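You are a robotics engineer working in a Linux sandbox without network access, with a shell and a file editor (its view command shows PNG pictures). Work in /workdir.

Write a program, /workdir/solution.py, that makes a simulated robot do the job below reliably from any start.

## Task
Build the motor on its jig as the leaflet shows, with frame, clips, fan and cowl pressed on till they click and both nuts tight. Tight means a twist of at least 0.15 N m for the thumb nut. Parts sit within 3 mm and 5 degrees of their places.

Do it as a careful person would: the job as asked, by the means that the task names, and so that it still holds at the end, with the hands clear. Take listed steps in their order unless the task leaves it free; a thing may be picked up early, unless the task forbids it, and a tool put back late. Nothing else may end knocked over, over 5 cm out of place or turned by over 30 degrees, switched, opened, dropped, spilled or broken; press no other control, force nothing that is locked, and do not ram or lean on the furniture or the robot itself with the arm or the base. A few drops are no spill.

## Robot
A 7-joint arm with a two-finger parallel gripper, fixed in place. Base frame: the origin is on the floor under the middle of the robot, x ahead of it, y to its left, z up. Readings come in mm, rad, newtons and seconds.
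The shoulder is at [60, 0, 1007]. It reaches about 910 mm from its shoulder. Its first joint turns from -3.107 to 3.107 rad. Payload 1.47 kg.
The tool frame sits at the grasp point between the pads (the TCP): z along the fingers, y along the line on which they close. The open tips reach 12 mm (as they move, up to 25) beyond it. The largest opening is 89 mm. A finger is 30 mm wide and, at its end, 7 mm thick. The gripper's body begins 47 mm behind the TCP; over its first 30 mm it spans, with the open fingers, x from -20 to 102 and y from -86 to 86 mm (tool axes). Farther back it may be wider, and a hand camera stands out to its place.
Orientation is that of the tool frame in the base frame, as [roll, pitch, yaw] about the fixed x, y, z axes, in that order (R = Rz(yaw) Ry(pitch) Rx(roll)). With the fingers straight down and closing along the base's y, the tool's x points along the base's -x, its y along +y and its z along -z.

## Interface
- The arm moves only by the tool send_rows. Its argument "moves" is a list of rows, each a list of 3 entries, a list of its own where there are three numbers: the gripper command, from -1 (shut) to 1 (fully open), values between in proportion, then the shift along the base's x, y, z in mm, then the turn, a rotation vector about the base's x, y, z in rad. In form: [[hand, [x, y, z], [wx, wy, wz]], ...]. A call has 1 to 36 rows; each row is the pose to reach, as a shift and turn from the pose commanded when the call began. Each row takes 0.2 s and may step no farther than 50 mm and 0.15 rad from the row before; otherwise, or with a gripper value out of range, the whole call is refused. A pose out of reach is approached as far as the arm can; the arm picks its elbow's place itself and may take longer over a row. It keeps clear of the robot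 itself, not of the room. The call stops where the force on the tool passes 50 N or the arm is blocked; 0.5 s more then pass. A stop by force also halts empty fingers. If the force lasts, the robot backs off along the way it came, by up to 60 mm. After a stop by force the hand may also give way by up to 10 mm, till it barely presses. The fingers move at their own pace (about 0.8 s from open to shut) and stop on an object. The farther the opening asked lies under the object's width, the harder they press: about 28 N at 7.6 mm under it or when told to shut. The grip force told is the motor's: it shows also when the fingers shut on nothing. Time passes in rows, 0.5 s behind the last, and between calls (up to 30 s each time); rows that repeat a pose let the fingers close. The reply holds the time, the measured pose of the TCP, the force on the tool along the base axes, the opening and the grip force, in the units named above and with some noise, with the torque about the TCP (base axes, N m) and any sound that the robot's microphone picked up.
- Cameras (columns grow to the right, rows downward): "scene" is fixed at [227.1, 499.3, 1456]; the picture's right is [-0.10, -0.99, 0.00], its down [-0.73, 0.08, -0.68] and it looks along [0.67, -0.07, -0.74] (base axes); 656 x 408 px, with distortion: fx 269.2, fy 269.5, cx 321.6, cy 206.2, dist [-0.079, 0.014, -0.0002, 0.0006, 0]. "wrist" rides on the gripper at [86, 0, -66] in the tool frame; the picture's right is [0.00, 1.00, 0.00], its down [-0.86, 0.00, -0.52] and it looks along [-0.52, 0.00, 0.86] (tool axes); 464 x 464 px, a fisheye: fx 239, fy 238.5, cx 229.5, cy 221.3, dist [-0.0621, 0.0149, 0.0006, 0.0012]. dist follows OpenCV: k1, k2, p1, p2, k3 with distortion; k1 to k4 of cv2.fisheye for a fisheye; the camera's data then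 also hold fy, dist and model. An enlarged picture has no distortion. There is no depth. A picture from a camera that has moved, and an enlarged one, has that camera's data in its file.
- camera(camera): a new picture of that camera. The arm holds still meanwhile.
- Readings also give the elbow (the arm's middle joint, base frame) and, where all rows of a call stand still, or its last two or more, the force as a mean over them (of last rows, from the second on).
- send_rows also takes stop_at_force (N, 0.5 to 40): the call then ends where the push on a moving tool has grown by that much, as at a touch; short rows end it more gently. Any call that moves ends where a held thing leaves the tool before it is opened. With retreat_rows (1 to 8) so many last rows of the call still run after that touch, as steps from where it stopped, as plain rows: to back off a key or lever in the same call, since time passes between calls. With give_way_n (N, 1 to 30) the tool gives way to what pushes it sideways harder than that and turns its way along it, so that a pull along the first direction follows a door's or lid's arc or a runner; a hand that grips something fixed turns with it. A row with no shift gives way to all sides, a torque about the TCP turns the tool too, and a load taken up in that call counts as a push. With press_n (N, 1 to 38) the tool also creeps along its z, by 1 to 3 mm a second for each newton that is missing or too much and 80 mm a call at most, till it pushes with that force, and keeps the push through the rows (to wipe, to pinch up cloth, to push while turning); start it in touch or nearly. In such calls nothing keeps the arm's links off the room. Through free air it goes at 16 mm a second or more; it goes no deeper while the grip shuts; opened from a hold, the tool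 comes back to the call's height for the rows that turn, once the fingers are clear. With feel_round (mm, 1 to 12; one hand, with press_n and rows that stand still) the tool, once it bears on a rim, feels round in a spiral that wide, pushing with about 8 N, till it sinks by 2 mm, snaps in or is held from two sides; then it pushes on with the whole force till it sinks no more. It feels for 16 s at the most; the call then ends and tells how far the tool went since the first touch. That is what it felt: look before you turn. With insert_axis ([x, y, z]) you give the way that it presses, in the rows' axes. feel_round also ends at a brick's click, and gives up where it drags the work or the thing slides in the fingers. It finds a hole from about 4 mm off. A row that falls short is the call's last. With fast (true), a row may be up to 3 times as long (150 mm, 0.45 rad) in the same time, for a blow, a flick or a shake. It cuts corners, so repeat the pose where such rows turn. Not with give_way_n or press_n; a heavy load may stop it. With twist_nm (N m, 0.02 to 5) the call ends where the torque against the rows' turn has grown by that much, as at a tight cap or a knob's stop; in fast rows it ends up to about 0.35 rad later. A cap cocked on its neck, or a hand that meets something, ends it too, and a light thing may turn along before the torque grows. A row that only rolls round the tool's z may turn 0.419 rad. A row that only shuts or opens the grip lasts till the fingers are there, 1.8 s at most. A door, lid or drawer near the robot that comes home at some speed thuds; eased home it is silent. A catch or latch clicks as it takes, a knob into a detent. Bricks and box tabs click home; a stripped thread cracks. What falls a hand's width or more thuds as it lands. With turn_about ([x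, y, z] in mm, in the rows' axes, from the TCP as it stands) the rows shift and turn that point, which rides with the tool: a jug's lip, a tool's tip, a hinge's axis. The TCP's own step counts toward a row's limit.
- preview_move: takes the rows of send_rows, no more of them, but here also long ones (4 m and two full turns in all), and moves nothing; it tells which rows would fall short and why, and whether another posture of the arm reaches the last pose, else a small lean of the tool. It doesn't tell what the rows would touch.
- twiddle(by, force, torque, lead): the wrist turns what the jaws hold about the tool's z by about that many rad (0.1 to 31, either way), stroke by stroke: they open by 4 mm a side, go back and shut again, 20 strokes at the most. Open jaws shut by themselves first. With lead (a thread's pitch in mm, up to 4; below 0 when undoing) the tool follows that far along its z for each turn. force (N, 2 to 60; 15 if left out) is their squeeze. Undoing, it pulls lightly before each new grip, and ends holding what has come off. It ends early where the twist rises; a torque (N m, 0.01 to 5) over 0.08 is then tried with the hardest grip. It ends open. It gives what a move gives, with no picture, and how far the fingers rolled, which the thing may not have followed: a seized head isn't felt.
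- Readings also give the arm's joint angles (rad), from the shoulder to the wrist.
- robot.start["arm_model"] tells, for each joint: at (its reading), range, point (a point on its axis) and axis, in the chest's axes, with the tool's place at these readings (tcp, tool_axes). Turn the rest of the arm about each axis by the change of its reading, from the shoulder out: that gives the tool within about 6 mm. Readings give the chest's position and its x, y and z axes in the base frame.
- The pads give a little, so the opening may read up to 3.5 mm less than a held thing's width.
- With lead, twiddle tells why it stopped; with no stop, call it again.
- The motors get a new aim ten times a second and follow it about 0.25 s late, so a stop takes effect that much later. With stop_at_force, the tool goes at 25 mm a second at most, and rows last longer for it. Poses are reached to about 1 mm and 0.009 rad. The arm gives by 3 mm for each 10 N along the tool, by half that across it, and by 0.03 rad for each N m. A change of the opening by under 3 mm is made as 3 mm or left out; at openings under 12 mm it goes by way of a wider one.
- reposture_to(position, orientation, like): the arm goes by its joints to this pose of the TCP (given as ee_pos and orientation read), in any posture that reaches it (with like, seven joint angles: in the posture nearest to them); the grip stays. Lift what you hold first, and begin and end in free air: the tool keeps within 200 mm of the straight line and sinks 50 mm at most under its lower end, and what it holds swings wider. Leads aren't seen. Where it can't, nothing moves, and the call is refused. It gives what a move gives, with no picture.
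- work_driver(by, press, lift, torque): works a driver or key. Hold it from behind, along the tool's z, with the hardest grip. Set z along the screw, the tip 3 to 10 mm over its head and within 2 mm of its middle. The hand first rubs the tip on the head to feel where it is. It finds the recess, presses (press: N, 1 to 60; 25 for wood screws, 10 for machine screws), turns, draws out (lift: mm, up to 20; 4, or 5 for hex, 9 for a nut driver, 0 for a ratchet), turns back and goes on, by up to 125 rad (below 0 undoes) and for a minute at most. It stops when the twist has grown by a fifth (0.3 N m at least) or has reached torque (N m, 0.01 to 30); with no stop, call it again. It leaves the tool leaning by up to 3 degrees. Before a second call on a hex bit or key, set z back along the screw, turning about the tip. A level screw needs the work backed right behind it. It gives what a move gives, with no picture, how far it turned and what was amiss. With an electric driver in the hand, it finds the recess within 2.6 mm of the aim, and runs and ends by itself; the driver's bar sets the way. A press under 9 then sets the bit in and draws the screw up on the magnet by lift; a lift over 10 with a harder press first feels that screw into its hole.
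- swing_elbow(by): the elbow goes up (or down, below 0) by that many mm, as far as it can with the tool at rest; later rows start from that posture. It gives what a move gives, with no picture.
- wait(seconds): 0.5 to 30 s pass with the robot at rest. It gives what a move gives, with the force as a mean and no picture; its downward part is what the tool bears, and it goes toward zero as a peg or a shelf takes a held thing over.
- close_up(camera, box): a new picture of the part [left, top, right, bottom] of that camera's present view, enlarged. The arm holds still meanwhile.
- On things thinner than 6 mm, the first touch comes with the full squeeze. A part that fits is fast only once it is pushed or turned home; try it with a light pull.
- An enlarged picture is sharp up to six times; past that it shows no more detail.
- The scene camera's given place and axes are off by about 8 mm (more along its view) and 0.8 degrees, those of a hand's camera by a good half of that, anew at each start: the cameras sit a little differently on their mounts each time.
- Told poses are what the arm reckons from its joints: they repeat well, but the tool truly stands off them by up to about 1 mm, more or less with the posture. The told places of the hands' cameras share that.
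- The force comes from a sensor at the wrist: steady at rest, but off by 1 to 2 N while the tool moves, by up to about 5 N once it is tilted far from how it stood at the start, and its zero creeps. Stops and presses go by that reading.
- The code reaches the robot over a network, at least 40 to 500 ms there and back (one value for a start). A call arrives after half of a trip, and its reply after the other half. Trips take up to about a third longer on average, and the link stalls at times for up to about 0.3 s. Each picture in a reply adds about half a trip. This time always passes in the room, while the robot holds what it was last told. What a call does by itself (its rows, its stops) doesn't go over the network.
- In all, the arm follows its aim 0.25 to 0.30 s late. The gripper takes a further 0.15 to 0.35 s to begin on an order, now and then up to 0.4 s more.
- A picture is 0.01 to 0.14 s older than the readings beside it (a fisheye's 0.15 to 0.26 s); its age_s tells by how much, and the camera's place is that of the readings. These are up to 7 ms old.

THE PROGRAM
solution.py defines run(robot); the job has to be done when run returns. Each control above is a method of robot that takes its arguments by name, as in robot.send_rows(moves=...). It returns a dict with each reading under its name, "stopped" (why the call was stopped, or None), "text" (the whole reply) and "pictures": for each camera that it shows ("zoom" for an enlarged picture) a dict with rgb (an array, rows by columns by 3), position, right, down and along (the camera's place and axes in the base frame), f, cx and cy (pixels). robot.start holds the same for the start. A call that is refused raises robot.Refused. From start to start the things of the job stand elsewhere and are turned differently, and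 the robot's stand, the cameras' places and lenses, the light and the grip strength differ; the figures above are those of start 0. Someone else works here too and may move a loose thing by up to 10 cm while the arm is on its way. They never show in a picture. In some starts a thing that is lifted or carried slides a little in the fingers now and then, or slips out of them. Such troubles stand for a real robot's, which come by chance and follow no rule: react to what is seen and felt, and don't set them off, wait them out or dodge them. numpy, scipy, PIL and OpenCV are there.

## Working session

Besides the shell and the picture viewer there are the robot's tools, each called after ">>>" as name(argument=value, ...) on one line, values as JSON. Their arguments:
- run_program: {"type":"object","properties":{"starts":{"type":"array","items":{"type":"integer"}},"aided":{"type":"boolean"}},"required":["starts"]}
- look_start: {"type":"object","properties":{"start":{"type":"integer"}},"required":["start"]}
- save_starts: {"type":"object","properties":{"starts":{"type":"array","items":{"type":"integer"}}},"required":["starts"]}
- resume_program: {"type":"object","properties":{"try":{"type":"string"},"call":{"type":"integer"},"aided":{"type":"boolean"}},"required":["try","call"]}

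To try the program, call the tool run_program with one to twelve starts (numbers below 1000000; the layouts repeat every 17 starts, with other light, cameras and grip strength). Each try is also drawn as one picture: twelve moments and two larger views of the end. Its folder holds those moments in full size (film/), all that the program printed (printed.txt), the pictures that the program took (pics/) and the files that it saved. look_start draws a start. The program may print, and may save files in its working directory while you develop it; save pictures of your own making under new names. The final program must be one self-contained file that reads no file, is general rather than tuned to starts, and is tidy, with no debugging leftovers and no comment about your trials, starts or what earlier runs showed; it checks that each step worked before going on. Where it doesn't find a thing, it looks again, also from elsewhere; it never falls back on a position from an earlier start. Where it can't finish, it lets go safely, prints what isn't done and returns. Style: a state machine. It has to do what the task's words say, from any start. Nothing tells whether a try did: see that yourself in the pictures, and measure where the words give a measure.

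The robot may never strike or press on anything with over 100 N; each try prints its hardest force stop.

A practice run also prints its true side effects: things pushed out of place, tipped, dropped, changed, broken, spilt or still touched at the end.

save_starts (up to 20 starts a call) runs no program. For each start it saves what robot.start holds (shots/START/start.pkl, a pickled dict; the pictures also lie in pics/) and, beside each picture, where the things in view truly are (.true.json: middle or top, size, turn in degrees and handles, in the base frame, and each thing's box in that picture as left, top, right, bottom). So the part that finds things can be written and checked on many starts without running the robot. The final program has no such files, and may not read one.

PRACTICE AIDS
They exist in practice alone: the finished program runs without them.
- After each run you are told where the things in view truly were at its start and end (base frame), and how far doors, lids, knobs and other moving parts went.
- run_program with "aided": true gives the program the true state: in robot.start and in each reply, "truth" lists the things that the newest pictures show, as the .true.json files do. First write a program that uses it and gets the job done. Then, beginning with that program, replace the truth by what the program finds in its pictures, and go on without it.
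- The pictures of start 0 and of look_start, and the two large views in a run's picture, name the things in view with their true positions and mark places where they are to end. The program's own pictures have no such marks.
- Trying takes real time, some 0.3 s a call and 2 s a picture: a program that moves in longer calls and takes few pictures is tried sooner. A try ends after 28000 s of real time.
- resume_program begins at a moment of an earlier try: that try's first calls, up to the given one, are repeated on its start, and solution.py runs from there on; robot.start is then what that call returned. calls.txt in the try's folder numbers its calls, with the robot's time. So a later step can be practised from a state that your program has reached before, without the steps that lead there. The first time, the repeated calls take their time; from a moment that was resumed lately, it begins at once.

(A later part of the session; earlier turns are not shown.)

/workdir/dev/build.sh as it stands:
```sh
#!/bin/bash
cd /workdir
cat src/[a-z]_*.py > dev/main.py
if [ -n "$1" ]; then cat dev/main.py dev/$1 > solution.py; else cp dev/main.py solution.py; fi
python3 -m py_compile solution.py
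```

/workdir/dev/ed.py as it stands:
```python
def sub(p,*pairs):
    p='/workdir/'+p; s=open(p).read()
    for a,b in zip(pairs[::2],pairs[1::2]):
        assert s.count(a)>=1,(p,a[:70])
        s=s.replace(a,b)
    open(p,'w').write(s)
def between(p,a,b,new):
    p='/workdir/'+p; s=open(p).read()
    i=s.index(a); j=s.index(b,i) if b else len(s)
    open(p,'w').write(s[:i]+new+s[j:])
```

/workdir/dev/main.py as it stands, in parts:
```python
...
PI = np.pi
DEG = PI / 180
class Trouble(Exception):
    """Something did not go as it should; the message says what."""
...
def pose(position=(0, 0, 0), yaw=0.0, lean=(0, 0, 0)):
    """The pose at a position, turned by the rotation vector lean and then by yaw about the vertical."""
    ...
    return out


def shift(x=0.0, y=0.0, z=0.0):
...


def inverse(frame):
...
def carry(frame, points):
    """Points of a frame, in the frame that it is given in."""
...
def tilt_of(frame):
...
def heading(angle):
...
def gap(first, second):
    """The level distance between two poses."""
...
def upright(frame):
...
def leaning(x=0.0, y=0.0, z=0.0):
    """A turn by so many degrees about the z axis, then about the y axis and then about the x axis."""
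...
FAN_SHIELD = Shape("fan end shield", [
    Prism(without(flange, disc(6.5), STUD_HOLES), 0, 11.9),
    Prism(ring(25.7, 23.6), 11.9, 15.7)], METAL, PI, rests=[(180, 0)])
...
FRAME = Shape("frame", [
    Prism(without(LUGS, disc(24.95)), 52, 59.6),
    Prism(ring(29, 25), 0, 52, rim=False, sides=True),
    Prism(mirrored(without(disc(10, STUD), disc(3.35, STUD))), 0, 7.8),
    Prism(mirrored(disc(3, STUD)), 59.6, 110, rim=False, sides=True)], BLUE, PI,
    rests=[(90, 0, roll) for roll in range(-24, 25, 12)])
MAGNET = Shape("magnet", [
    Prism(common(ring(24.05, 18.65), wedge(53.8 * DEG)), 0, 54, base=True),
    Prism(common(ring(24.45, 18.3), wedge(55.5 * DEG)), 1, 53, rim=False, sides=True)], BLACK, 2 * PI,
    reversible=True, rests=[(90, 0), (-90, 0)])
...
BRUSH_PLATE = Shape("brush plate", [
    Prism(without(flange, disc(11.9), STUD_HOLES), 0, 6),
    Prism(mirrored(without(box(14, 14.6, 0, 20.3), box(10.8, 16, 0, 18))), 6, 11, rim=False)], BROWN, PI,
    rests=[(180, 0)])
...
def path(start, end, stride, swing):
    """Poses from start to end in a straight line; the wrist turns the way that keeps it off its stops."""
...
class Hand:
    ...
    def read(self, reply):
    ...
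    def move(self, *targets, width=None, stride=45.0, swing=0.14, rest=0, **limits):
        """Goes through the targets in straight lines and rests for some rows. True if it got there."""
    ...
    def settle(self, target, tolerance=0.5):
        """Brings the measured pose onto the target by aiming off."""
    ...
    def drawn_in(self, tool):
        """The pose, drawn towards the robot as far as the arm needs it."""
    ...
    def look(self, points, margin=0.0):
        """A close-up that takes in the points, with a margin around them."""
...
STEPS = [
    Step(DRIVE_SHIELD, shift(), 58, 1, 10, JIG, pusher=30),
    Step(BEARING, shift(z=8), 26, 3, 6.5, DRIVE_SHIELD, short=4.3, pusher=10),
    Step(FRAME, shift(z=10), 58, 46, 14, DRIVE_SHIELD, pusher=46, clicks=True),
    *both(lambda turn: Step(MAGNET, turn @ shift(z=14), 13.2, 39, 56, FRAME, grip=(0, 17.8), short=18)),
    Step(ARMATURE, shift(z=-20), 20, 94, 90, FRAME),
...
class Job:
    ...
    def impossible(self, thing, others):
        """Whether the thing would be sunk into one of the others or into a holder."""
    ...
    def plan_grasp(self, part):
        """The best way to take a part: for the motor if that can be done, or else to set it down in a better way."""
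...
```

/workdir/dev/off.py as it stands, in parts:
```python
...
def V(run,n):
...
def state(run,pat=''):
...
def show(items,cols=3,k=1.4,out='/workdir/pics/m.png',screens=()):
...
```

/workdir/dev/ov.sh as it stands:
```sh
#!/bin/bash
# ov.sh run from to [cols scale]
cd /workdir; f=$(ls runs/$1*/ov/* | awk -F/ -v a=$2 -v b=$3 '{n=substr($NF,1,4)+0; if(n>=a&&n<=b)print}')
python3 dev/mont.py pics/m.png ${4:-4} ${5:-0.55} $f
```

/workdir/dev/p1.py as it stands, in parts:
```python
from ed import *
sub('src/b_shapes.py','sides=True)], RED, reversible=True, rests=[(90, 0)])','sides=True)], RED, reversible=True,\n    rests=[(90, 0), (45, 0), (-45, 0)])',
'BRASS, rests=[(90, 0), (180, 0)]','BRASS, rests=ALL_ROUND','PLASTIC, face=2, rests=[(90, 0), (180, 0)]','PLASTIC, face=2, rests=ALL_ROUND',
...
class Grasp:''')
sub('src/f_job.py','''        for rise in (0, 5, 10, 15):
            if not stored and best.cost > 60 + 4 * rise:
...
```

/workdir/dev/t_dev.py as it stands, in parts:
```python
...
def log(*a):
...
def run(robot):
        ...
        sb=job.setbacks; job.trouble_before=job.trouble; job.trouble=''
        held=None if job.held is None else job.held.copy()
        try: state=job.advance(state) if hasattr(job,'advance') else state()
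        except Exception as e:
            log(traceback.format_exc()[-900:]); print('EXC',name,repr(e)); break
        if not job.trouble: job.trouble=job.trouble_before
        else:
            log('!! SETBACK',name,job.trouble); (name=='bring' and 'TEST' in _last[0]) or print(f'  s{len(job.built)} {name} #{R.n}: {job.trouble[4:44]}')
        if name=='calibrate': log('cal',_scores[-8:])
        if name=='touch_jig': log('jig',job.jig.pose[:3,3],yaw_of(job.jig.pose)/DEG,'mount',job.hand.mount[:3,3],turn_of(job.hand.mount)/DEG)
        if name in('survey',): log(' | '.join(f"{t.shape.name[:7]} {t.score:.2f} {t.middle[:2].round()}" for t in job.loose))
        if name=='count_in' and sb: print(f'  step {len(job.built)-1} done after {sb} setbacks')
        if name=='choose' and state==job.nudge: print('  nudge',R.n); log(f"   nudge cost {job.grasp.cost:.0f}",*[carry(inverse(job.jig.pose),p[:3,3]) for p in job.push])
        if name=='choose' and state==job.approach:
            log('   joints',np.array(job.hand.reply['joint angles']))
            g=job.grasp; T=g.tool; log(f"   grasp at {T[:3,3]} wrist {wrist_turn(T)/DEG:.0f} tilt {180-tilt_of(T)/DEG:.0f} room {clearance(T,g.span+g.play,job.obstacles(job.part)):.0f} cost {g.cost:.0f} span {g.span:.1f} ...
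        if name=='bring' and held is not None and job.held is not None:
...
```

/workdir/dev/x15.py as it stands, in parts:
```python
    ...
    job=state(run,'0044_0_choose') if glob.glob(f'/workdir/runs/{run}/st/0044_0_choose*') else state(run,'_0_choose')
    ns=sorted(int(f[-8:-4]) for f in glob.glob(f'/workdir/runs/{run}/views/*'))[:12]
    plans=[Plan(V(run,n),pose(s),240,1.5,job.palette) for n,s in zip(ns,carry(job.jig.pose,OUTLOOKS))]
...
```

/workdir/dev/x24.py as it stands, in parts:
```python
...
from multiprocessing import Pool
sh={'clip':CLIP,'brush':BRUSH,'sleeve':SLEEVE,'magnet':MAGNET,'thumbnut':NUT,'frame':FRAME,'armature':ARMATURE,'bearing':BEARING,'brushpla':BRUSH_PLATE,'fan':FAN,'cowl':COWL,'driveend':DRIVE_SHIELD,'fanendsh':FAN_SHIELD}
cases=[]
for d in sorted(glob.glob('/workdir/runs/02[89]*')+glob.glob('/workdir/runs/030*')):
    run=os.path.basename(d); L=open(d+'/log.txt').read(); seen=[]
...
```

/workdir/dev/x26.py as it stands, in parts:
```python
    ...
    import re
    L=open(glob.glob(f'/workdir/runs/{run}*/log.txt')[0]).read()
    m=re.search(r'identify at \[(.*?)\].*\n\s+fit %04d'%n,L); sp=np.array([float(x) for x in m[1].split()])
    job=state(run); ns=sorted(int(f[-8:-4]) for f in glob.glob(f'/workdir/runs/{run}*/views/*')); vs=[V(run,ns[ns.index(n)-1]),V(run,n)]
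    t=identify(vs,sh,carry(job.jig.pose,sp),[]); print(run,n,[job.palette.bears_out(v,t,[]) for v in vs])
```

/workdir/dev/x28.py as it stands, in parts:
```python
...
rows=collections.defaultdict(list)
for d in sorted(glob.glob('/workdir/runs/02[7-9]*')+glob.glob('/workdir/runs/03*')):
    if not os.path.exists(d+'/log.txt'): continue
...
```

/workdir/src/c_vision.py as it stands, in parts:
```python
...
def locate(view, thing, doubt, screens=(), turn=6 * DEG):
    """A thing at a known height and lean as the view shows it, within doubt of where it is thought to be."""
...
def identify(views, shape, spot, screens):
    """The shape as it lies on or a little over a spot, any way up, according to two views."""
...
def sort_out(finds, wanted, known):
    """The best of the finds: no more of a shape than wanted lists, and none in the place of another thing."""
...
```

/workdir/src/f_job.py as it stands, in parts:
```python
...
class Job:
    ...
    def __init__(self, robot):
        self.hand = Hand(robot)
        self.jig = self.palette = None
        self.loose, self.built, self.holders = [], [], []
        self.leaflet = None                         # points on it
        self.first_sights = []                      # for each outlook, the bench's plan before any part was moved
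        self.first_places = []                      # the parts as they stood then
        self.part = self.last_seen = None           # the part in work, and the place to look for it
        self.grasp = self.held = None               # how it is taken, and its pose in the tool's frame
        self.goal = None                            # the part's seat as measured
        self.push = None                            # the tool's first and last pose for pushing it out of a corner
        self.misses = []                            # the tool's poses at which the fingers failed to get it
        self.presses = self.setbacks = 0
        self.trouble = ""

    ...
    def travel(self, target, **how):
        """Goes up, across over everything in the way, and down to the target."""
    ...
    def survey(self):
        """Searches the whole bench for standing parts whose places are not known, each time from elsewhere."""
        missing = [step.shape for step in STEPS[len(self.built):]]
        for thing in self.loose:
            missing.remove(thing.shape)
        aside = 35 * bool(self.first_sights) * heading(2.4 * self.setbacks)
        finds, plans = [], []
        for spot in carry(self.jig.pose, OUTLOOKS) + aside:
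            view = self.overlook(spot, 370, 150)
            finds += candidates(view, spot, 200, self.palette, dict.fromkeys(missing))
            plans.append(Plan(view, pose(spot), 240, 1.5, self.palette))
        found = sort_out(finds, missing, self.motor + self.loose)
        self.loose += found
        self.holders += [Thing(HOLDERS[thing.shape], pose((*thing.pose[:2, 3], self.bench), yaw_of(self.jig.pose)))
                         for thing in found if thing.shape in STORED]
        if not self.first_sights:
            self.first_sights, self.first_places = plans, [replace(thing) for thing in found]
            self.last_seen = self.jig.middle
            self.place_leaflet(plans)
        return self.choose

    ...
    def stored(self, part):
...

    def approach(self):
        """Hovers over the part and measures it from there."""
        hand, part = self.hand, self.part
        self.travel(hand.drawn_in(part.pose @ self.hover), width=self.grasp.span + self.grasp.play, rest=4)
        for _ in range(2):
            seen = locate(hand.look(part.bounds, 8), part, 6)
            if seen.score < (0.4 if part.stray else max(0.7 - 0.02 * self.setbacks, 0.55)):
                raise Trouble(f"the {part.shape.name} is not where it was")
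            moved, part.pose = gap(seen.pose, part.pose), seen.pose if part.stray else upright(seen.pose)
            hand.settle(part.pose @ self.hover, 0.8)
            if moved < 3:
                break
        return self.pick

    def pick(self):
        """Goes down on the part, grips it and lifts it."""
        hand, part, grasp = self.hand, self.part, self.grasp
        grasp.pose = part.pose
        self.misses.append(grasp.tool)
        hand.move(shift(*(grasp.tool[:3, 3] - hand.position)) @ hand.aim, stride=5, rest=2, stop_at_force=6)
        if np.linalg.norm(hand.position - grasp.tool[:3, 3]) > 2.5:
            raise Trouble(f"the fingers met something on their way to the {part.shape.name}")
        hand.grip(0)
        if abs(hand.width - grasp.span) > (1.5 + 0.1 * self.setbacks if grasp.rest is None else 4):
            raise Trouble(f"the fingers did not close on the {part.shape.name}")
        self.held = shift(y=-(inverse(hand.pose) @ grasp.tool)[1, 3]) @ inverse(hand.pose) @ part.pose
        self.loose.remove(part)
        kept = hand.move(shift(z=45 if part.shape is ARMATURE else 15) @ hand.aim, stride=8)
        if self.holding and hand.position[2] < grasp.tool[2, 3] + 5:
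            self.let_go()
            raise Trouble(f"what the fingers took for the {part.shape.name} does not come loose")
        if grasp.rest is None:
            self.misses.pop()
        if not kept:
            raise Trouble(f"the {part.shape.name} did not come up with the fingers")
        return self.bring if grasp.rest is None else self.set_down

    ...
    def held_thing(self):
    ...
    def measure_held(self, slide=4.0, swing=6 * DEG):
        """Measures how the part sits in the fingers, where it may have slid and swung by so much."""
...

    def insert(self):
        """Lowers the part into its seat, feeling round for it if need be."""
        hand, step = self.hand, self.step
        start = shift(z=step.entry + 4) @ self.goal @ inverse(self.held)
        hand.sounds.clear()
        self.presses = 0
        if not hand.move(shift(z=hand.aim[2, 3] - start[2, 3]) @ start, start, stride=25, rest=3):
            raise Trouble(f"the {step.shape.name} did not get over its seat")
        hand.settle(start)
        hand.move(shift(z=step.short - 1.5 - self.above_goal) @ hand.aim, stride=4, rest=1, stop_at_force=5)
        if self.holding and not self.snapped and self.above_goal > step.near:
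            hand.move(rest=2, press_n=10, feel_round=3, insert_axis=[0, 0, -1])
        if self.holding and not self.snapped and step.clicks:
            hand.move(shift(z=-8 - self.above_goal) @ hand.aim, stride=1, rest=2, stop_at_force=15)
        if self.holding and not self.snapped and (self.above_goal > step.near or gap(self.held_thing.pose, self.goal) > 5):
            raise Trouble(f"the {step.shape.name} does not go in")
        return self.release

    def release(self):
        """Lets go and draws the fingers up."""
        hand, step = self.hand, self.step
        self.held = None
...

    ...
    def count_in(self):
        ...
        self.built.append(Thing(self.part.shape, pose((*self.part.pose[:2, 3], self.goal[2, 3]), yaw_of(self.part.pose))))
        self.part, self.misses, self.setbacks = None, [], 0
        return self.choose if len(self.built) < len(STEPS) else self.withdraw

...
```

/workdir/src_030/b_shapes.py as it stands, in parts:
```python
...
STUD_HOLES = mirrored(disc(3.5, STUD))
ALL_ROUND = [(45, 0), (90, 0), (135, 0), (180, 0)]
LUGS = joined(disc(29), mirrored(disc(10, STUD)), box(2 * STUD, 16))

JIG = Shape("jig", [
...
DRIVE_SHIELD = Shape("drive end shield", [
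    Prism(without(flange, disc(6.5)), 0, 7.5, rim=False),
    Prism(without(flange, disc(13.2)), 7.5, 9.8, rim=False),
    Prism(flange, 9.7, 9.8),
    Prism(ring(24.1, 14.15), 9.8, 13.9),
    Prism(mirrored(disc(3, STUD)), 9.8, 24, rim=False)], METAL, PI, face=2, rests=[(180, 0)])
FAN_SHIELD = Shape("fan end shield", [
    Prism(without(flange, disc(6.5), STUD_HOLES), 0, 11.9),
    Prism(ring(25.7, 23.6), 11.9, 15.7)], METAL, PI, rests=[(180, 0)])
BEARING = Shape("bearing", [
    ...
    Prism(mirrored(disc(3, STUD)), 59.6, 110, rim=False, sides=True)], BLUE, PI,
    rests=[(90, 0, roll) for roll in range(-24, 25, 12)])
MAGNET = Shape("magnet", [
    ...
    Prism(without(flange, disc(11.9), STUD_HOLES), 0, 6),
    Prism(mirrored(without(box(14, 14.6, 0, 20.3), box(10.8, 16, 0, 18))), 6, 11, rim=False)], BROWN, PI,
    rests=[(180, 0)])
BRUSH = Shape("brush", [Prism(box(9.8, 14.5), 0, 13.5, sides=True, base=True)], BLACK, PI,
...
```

View /workdir/pics/m.png

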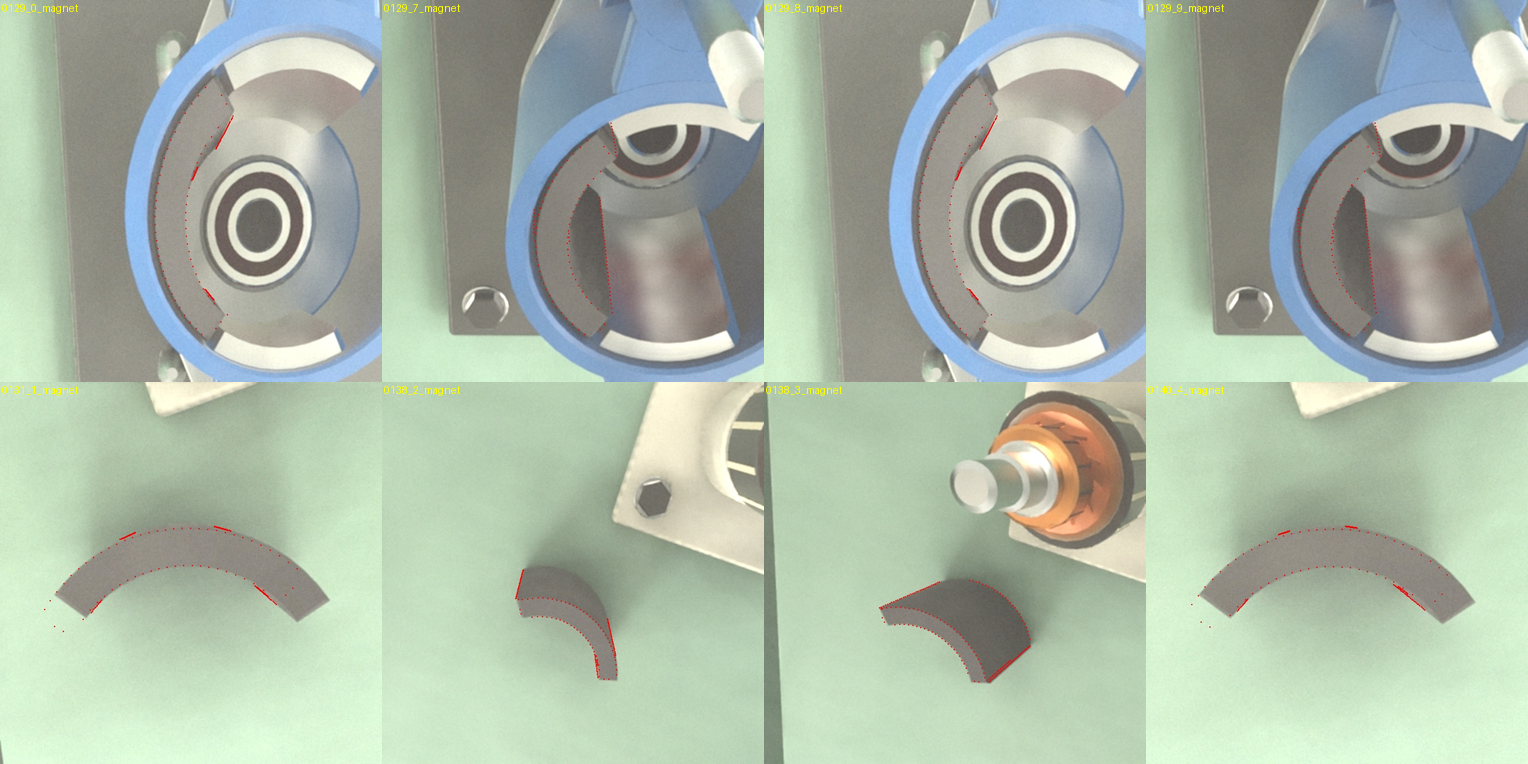

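```bash
cd /workdir; cp -r src src_031; cd dev; cat > /tmp/e1.py <<'E'
from ed import *
between('src/f_job.py','    def approach(self):','    def pick(self):','''    def approach(self):
        """Hovers over the part and measures it from there, or from farther back if it does not show well."""
        hand, part = self.hand, self.part
        enough = 0.4 if part.stray else max(0.7 - 0.02 * self.setbacks, 0.55)
        self.travel(hand.drawn_in(part.pose @ self.hover), width=self.grasp.span + self.grasp.play, rest=4)
        for _ in range(2):
            seen, hovering = locate(hand.look(part.bounds, 8), part, 6), hand.aim
            if seen.score < enough:
                hand.move(hovering @ shift(z=-70), rest=4)
                seen = locate(hand.look(part.bounds, 8), part, 6)
                if seen.score < enough:
                    raise Trouble(f"the {part.shape.name} is not where it was")
                hand.move(hovering, stride=25, rest=3)
            moved, part.pose = gap(seen.pose, part.pose), seen.pose if part.stray else upright(seen.pose)
            hand.settle(part.pose @ self.hover, 0.8)
            if moved < 3:
                break
        return self.pick

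''')
between('src/f_job.py','    def insert(self):','    def release(self):','''    def lower(self, attempt):
        """Lowers the part towards its seat until it meets something. Each further attempt aims a little differently."""
        hand, step = self.hand, self.step
        aside = 0.6 * min(attempt, 1) * heading(2.4 * attempt)
        turn = 2 * DEG * (step.shape is MAGNET) * (0, 1, -1)[attempt % 3]
        start = shift(*aside[:2], step.entry + 4) @ self.goal @ pose(yaw=turn) @ inverse(self.held)
        if not hand.move(shift(z=hand.aim[2, 3] - start[2, 3]) @ start, start, stride=25, rest=3):
            raise Trouble(f"the {step.shape.name} did not get over its seat")
        hand.settle(start)
        hand.move(shift(z=step.short - 1.5 - self.above_goal) @ hand.aim, stride=4, rest=1, stop_at_force=5)

    def draw_up(self):
        """Lifts the part off what it has met. False if it sticks there."""
        hand = self.hand
        hand.move(shift(z=0.3 * max(hand.force[2], 0) + 1) @ hand.aim, rest=1)
        rise = max(self.step.entry + 4 - self.above_goal, 2)
        return hand.move(shift(z=rise) @ hand.aim, stride=2, rest=3, stop_at_force=5) or not self.holding

    def insert(self):
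        """Puts the part into its seat, feeling round for it if need be.

        One that has to pass over both studs would tip and jam if it were pressed on them, so it is aimed anew instead.
        """
        hand, step = self.hand, self.step
        hand.sounds.clear()
        self.presses = 0
        for attempt in range(4):
            self.lower(attempt + self.failed_fits)
            on_studs = step.shape in (BRUSH_PLATE, FAN_SHIELD) and self.holding and self.above_goal > 15
            if not on_studs or attempt == 3 or not self.draw_up():
                break
            self.measure_held()
        if self.holding and not self.snapped and self.above_goal > step.near and not on_studs:
            hand.move(rest=2, press_n=10, feel_round=3, insert_axis=[0, 0, -1])
        if self.holding and not self.snapped and step.clicks:
            hand.move(shift(z=-8 - self.above_goal) @ hand.aim, stride=1, rest=2, stop_at_force=15)
        amiss = self.above_goal > step.near or gap(self.held_thing.pose, self.goal) > 5
        if self.holding and not self.snapped and amiss and self.draw_up():
            self.failed_fits += 1
            raise Trouble(f"the {step.shape.name} does not go in")
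        return self.release

''')
sub('src/f_job.py','self.presses = self.setbacks = 0','self.presses = self.failed_fits = self.setbacks = 0',
 'self.part, self.misses, self.setbacks = None, [], 0','self.part, self.misses, self.failed_fits, self.setbacks = None, [], 0, 0',
 '''        """Searches the whole bench for standing parts whose places are not known, each time from elsewhere."""
''','''        """Searches the whole bench afresh for standing parts, each time from elsewhere."""
''',
 '''        missing = [step.shape for step in STEPS[len(self.built):]]
        for thing in self.loose:
            missing.remove(thing.shape)
''','''        kept = [thing for thing in self.loose if self.stored(thing)]
        missing = [step.shape for step in STEPS[len(self.built):]]
        for thing in kept:
            missing.remove(thing.shape)
''',
 '''        found = sort_out(finds, missing, self.motor + self.loose)
        self.loose += found
''','''        found = sort_out(finds, missing, self.motor + kept)
        self.loose = kept + found
''')
E
PYTHONPATH=. python3 /tmp/e1.py; cd ..; dev/build.sh t_dev.py; dev/ov.sh 031_start54 95 97 2 0.9
```

```text
(no output)
```

View /workdir/pics/m.png

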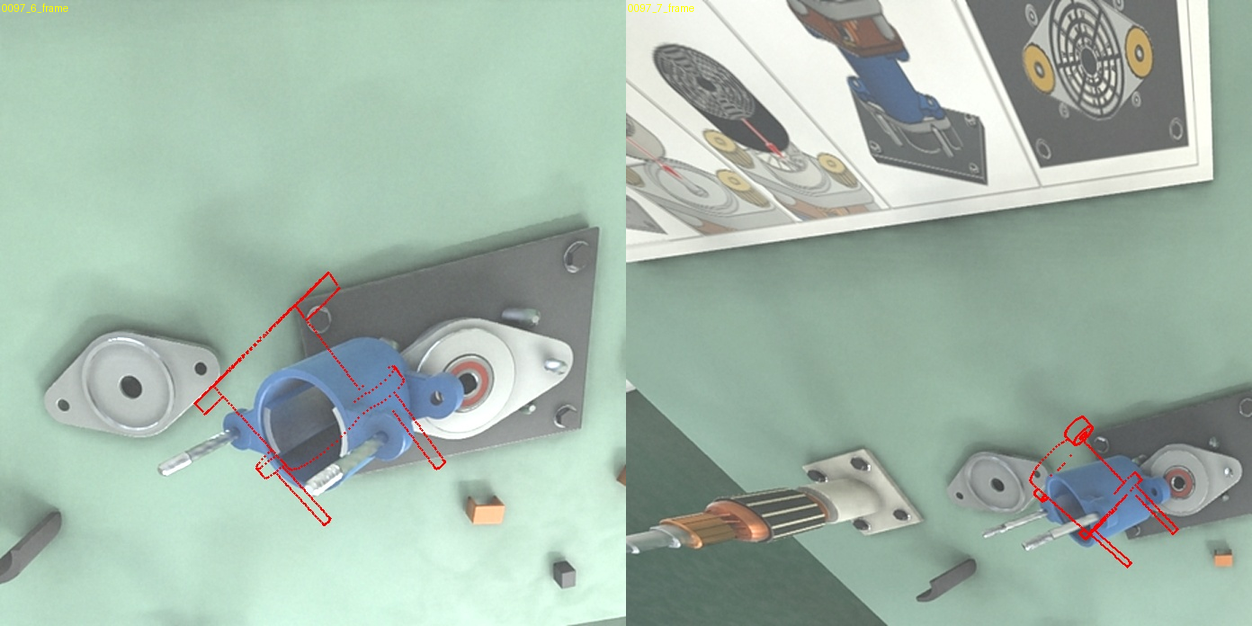

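```bash
cd /workdir/dev; grep -n "identify at" ../runs/031_start54/log.txt | cut -c1-120 | head -20; grep -A1 "identify at" ../runs/031_start54/log.txt | grep fit | cut -c1-30| head -20; cat > x29.py <<'E'
from off import *
import re,main
run='031_start54'
L=open(glob.glob(f'/workdir/runs/{run}*/log.txt')[0]).read()
ms=re.findall(r'identify at \[(.*?)\].*\n\s+fit (\d+)',L)
job=state(run,'_2_'); ns=sorted(int(f[-8:-4]) for f in glob.glob(f'/workdir/runs/{run}*/views/*'))
FRAME.rests+= [leaning(*r) for r in eval(sys.argv[1])]
items=[]
for sp,n in ms:
    sp=np.array([float(x) for x in sp.split()]); n=int(n)
    if np.linalg.norm(sp[:2]-[-80,0])>40 or len(items)>=6: continue
    vs=[V(run,ns[ns.index(n)-1]),V(run,n)]; spot=carry(job.jig.pose,sp)
    others=[t for t in job.motor+job.loose if gap(t.pose,pose(spot))<220 and t.shape is not FRAME]
    t0=time.time(); t=identify(vs,FRAME,spot,others); Lp=inverse(job.jig.pose)@t.pose
    print(n,sp,f'{t.score:.2f} tilt {tilt_of(t.pose)/DEG:.0f} bottom {t.bottom-job.bench:.1f} {time.time()-t0:.0f}s',Lp[:3,3],Lp[2,:3],job.impossible(t,others))
    items+=[(v,[t]) for v in vs]
    job.loose=[x for x in job.loose if x.shape is not FRAME]+[t]; job.misses=[]
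    g=job.plan_grasp(t); print('   grasp',g.cost,g.span,None if g.rest is None else tilt_of(g.rest)/DEG)
show(items,cols=3,k=1.1)
E
python3 x29.py "[(30,0),(0,30)]"
```

```text
115:   identify at [-80.55  -1.61 -33.21] 34s [0.39, 0.36, 0.35, 0.35, 0.33, 0.31, 0.31, 0.31] tilt 89 bottom 0.3
150:   identify at [-80.55  -1.61 -33.21] 21s [0.34, 0.34, 0.33, 0.3, 0.29, 0.29, 0.29, 0.27] tilt 72 bottom 8.3
165:   identify at [ 18.61 -94.82 -16.32] 25s [0.48, 0.47, 0.47, 0.46, 0.46, 0.45, 0.44, 0.43] tilt 87 bottom 16.0
169:   identify at [-180.82   29.93  -17.61] 34s [0.4, 0.35, 0.35, 0.32, 0.31, 0.31, 0.31, 0.31] tilt 1 bottom 15.6
173:   identify at [128.2  -24.16 -18.36] 34s [0.6, 0.42, 0.41, 0.34, 0.33, 0.32, 0.31, 0.29] tilt 88 bottom 14.3
177:   identify at [118.58 -95.54 -16.32] 27s [0.28, 0.28, 0.27, 0.27, 0.26, 0.26, 0.24, 0.23] tilt 102 bottom 8.5
181:   identify at [  75.31 -162.48  -19.74] 37s [0.29, 0.21, 0.21, 0.2, 0.2, 0.2, 0.19, 0.18] tilt 17 bottom -8.5
205:   identify at [-80.55  -1.61 -33.21] 32s [0.39, 0.38, 0.34, 0.31, 0.3, 0.3, 0.3, 0.29] tilt 88 bottom -0.4
220:   identify at [ 18.61 -94.82 -16.32] 41s [0.47, 0.47, 0.46, 0.45, 0.45, 0.31, 0.31, 0.31] tilt 87 bottom 15.9
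224:   identify at [-180.82   29.93  -17.61] 30s [0.36, 0.35, 0.34, 0.31, 0.3, 0.29, 0.28, 0.28] tilt 92 bottom 15.6
228:   identify at [128.2  -24.16 -18.36] 26s [0.41, 0.4, 0.37, 0.35, 0.35, 0.34, 0.33, 0.33] tilt 1 bottom 14.7
232:   identify at [118.58 -95.54 -16.32] 23s [0.33, 0.3, 0.28, 0.28, 0.26, 0.26, 0.25, 0.25] tilt 103 bottom 14.4
236:   identify at [  75.31 -162.48  -19.74] 24s [0.31, 0.3, 0.3, 0.26, 0.21, 0.2, 0.18, 0.18] tilt 111 bottom -17.5
260:   identify at [-80.55  -1.61 -33.21] 30s [0.39, 0.32, 0.32, 0.32, 0.31, 0.3, 0.3, 0.29] tilt 72 bottom 1.2
275:   identify at [ 18.61 -94.82 -16.32] 21s [0.47, 0.47, 0.47, 0.47, 0.46, 0.42, 0.4, 0.4] tilt 87 bottom 16.0
279:   identify at [-180.82   29.93  -17.61] 26s [0.39, 0.37, 0.35, 0.35, 0.34, 0.33, 0.32, 0.32] tilt 0 bottom 16.1
283:   identify at [128.2  -24.16 -18.36] 21s [0.59, 0.51, 0.42, 0.39, 0.38, 0.34, 0.33, 0.33] tilt 88 bottom 14.5
287:   identify at [118.58 -95.54 -16.32] 20s [0.31, 0.29, 0.28, 0.28, 0.28, 0.27, 0.25, 0.25] tilt 1 bottom 17.5
291:   identify at [  75.31 -162.48  -19.74] 20s [0.26, 0.25, 0.25, 0.23, 0.23, 0.22, 0.2, 0.18] tilt 81 bottom -6.4
315:   identify at [-80.55  -1.61 -33.21] 33s [0.35, 0.34, 0.34, 0.33, 0.33, 0.32, 0.31, 0.3] tilt 90 bottom 3.4
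   fit 0097_7_frame s0.27 n621
   fit 0150_9_frame s0.27 n742
   fit 0176_1_frame s0.30 n734
   fit 0180_3_frame s0.26 n672
   fit 0184_5_frame s0.42 n742
   fit 0188_7_frame s0.20 n772
   fit 0192_9_frame s0.21 n750
   fit 0223_1_frame s0.24 n693
   fit 0249_3_frame s0.29 n719
   fit 0253_5_frame s0.23 n708
   fit 0257_7_frame s0.25 n710
   fit 0261_9_frame s0.25 n668
   fit 0265_1_frame s0.16 n794
   fit 0296_3_frame s0.28 n740
   fit 0322_5_frame s0.32 n733
   fit 0326_7_frame s0.24 n644
   fit 0330_9_frame s0.42 n742
   fit 0334_1_frame s0.25 n740
   fit 0338_3_frame s0.17 n681
   fit 0369_5_frame s0.27 n669
97 [-80.55  -1.61 -33.21] 0.75 tilt 38 bottom -0.3 18s [-50.06   0.91  -1.9 ] [-0.61 -0.01  0.79] False
   grasp 45.8454560371416 57.999300758316025 0.0
150 [-80.55  -1.61 -33.21] 0.72 tilt 38 bottom 0.5 18s [-49.69   1.15  -1.1 ] [-0.61 -0.01  0.79] False
   grasp 47.34914057068208 57.999300758316025 0.0
223 [-80.55  -1.61 -33.21] 0.74 tilt 38 bottom 0.2 17s [-49.75   1.    -1.37] [-0.61 -0.01  0.79] False
   grasp 46.23189247948383 57.999300758316025 0.0
```

```bash
cd /workdir/dev; cat > /tmp/e2.py <<'E'
from ed import *
sub('src/b_shapes.py','''ALL_ROUND = [(45, 0), (90, 0), (135, 0), (180, 0)]
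''','''ALL_ROUND = [(45, 0), (90, 0), (135, 0), (180, 0)]
FLAT_OR_PROPPED = [(180, 0), (35, 0), (0, 35), (145, 0), (0, 145)]
''','METAL, PI, face=2, rests=[(180, 0)])','METAL, PI, face=2, rests=FLAT_OR_PROPPED)',
'METAL, PI, rests=[(180, 0)])','METAL, PI, rests=FLAT_OR_PROPPED)','''BROWN, PI,
    rests=[(180, 0)])''','''BROWN, PI,
    rests=FLAT_OR_PROPPED)''','rests=[(90, 0, roll) for roll in range(-24, 25, 12)])','rests=[(30, 0), (0, 30), (60, 0)] + [(90, 0, roll) for roll in range(-24, 25, 12)])')
E
PYTHONPATH=. python3 /tmp/e2.py; cd ..; dev/build.sh t_dev.py; cd dev; cat > x30.py <<'E'
from off import *
import re,os
from multiprocessing import Pool
SH={'driveend':DRIVE_SHIELD,'fanendsh':FAN_SHIELD,'brushpla':BRUSH_PLATE,'frame':FRAME}
cases=[]
for d in sorted(glob.glob('/workdir/runs/02[89]*')+glob.glob('/workdir/runs/03*')):
    if not os.path.exists(d+'/log.txt'): continue
    L=open(d+'/log.txt').read(); k=0
    for m in re.finditer(r'identify at \[(.*?)\].*tilt (\d+).*\n\s+fit (\d+)_\d_(\w+) s([\d.]+) n\d+ J\[(.*?)\]',L):
        if m[4] in SH and float(m[5])>0.45 and k<3: k+=1; cases.append((os.path.basename(d),m[1],int(m[2]),int(m[3]),m[4],float(m[5]),m[6]))
def go(c):
    run,sp,tilt,n,sh,s,J=c; sp=np.array([float(x) for x in sp.split()]); J=np.array([float(x) for x in J.split()])
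    job=state(run,'_0_'); ns=sorted(int(f[-8:-4]) for f in glob.glob(f'/workdir/runs/{run}/views/*'))
    vs=[V(run,ns[ns.index(n)-1]),V(run,n)]; t0=time.time(); t=identify(vs,SH[sh],carry(job.jig.pose,sp),[job.jig]); P=(inverse(job.jig.pose)@t.pose)[:3,3]
    return f'{run[1:]} {n} {sh} was s{s} t{tilt} now s{t.score:.2f} t{tilt_of(t.pose)/DEG:.0f} d{np.linalg.norm(P-J):.1f} {time.time()-t0:.0f}s'
with Pool(2) as p:
    for r in p.imap(go,cases): print(r,flush=True)
E
OMP_NUM_THREADS=1 timeout 570 python3 x30.py
```

```text
28_start26 376 fanendsh was s0.88 t0 now s0.89 t0 d0.0 8s
28_start27 526 fanendsh was s0.78 t0 now s0.85 t0 d0.0 8s
28_start28 250 brushpla was s0.83 t14 now s0.85 t14 d0.0 7s
28_start29 200 brushpla was s0.83 t15 now s0.86 t15 d0.1 7s
28_start30 201 brushpla was s0.81 t3 now s0.84 t3 d0.1 7s
28_start30 399 fanendsh was s0.76 t0 now s0.83 t0 d0.0 7s
28_start31 433 fanendsh was s0.81 t0 now s0.82 t0 d0.0 7s
28_start32 289 brushpla was s0.84 t0 now s0.85 t0 d0.0 7s
28_start32 485 fanendsh was s0.87 t0 now s0.87 t0 d0.0 7s
29_start33 263 brushpla was s0.84 t10 now s0.85 t10 d0.0 7s
29_start33 546 fanendsh was s0.81 t0 now s0.81 t0 d0.0 7s
29_start35 59 driveend was s0.7 t0 now s0.70 t0 d0.3 8s
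29_start35 113 frame was s0.74 t0 now s0.74 t0 d0.0 17s
29_start35 254 brushpla was s0.83 t0 now s0.85 t0 d0.0 7s
29_start36 58 driveend was s0.72 t0 now s0.75 t0 d0.4 8s
29_start38 58 driveend was s0.65 t1 now s0.72 t1 d0.3 7s
29_start38 67 driveend was s0.64 t0 now s0.73 t0 d0.3 7s
29_start38 136 frame was s0.7 t0 now s0.76 t0 d0.0 17s
30_start41 485 fanendsh was s0.79 t1 now s0.87 t1 d0.0 7s
30_start42 109 frame was s0.67 t90 now s0.69 t90 d0.0 17s
30_start42 127 frame was s0.61 t90 now s0.66 t90 d0.0 17s
30_start42 244 brushpla was s0.87 t0 now s0.87 t0 d0.0 7s
30_start44 216 brushpla was s0.83 t13 now s0.86 t13 d0.0 8s
30_start45 437 fanendsh was s0.83 t0 now s0.84 t0 d0.0 7s
30_start45 451 fanendsh was s0.84 t0 now s0.87 t0 d0.0 7s
30_start46 203 brushpla was s0.82 t3 now s0.87 t3 d0.1 8s
30_start46 210 brushpla was s0.56 t1 now s0.86 t3 d2.3 7s
30_start46 217 brushpla was s0.59 t2 now s0.85 t3 d2.0 7s
30_start48 130 frame was s0.56 t66 now s0.59 t66 d0.0 18s
31_start49 297 brushpla was s0.87 t17 now s0.88 t17 d0.0 8s
31_start49 560 fanendsh was s0.78 t0 now s0.83 t0 d0.0 8s
31_start50 58 driveend was s0.74 t0 now s0.74 t0 d0.6 7s
31_start50 217 brushpla was s0.82 t8 now s0.81 t6 d0.6 8s
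31_start51 96 frame was s0.76 t7 now s0.75 t7 d0.0 18s
31_start51 551 fanendsh was s0.69 t1 now s0.79 t1 d0.0 8s
31_start51 565 fanendsh was s0.82 t0 now s0.83 t0 d0.0 8s
31_start52 100 frame was s0.74 t0 now s0.74 t0 d0.0 18s
31_start52 208 brushpla was s0.86 t0 now s0.85 t0 d0.0 8s
31_start53 133 frame was s0.73 t0 now s0.74 t0 d0.0 18s
31_start55 53 driveend was s0.72 t1 now s0.73 t1 d0.4 8s
31_start55 106 frame was s0.71 t0 now s0.72 t0 d0.0 18s
31_start55 320 brushpla was s0.85 t15 now s0.86 t15 d0.0 8s
31_start56 53 driveend was s0.75 t1 now s0.75 t1 d0.4 8s
31_start56 464 fanendsh was s0.73 t0 now s0.85 t0 d0.0 8s
```

```bash
cd /workdir/dev; cat > /tmp/e3.py <<'E'
from ed import *
sub('dev/t_dev.py',"        if name=='calibrate': log(","""        if name=='bring' and state==job.insert and len(job.built) in cfg.get('off',[]):
            cfg['off'].remove(len(job.built)); d=rng.uniform(0.8,1.6)*heading(rng.uniform(0,7)); job.goal=shift(*d)@job.goal; log('   TEST aim off',d)
        if name=='calibrate': log(""")
E
PYTHONPATH=. python3 /tmp/e3.py; cd ..; dev/build.sh t_dev.py; echo '{"until":99,"slips":4,"seed":6,"off":[6,14]}' > dev/cfg.json
```

```text
(no output)
```

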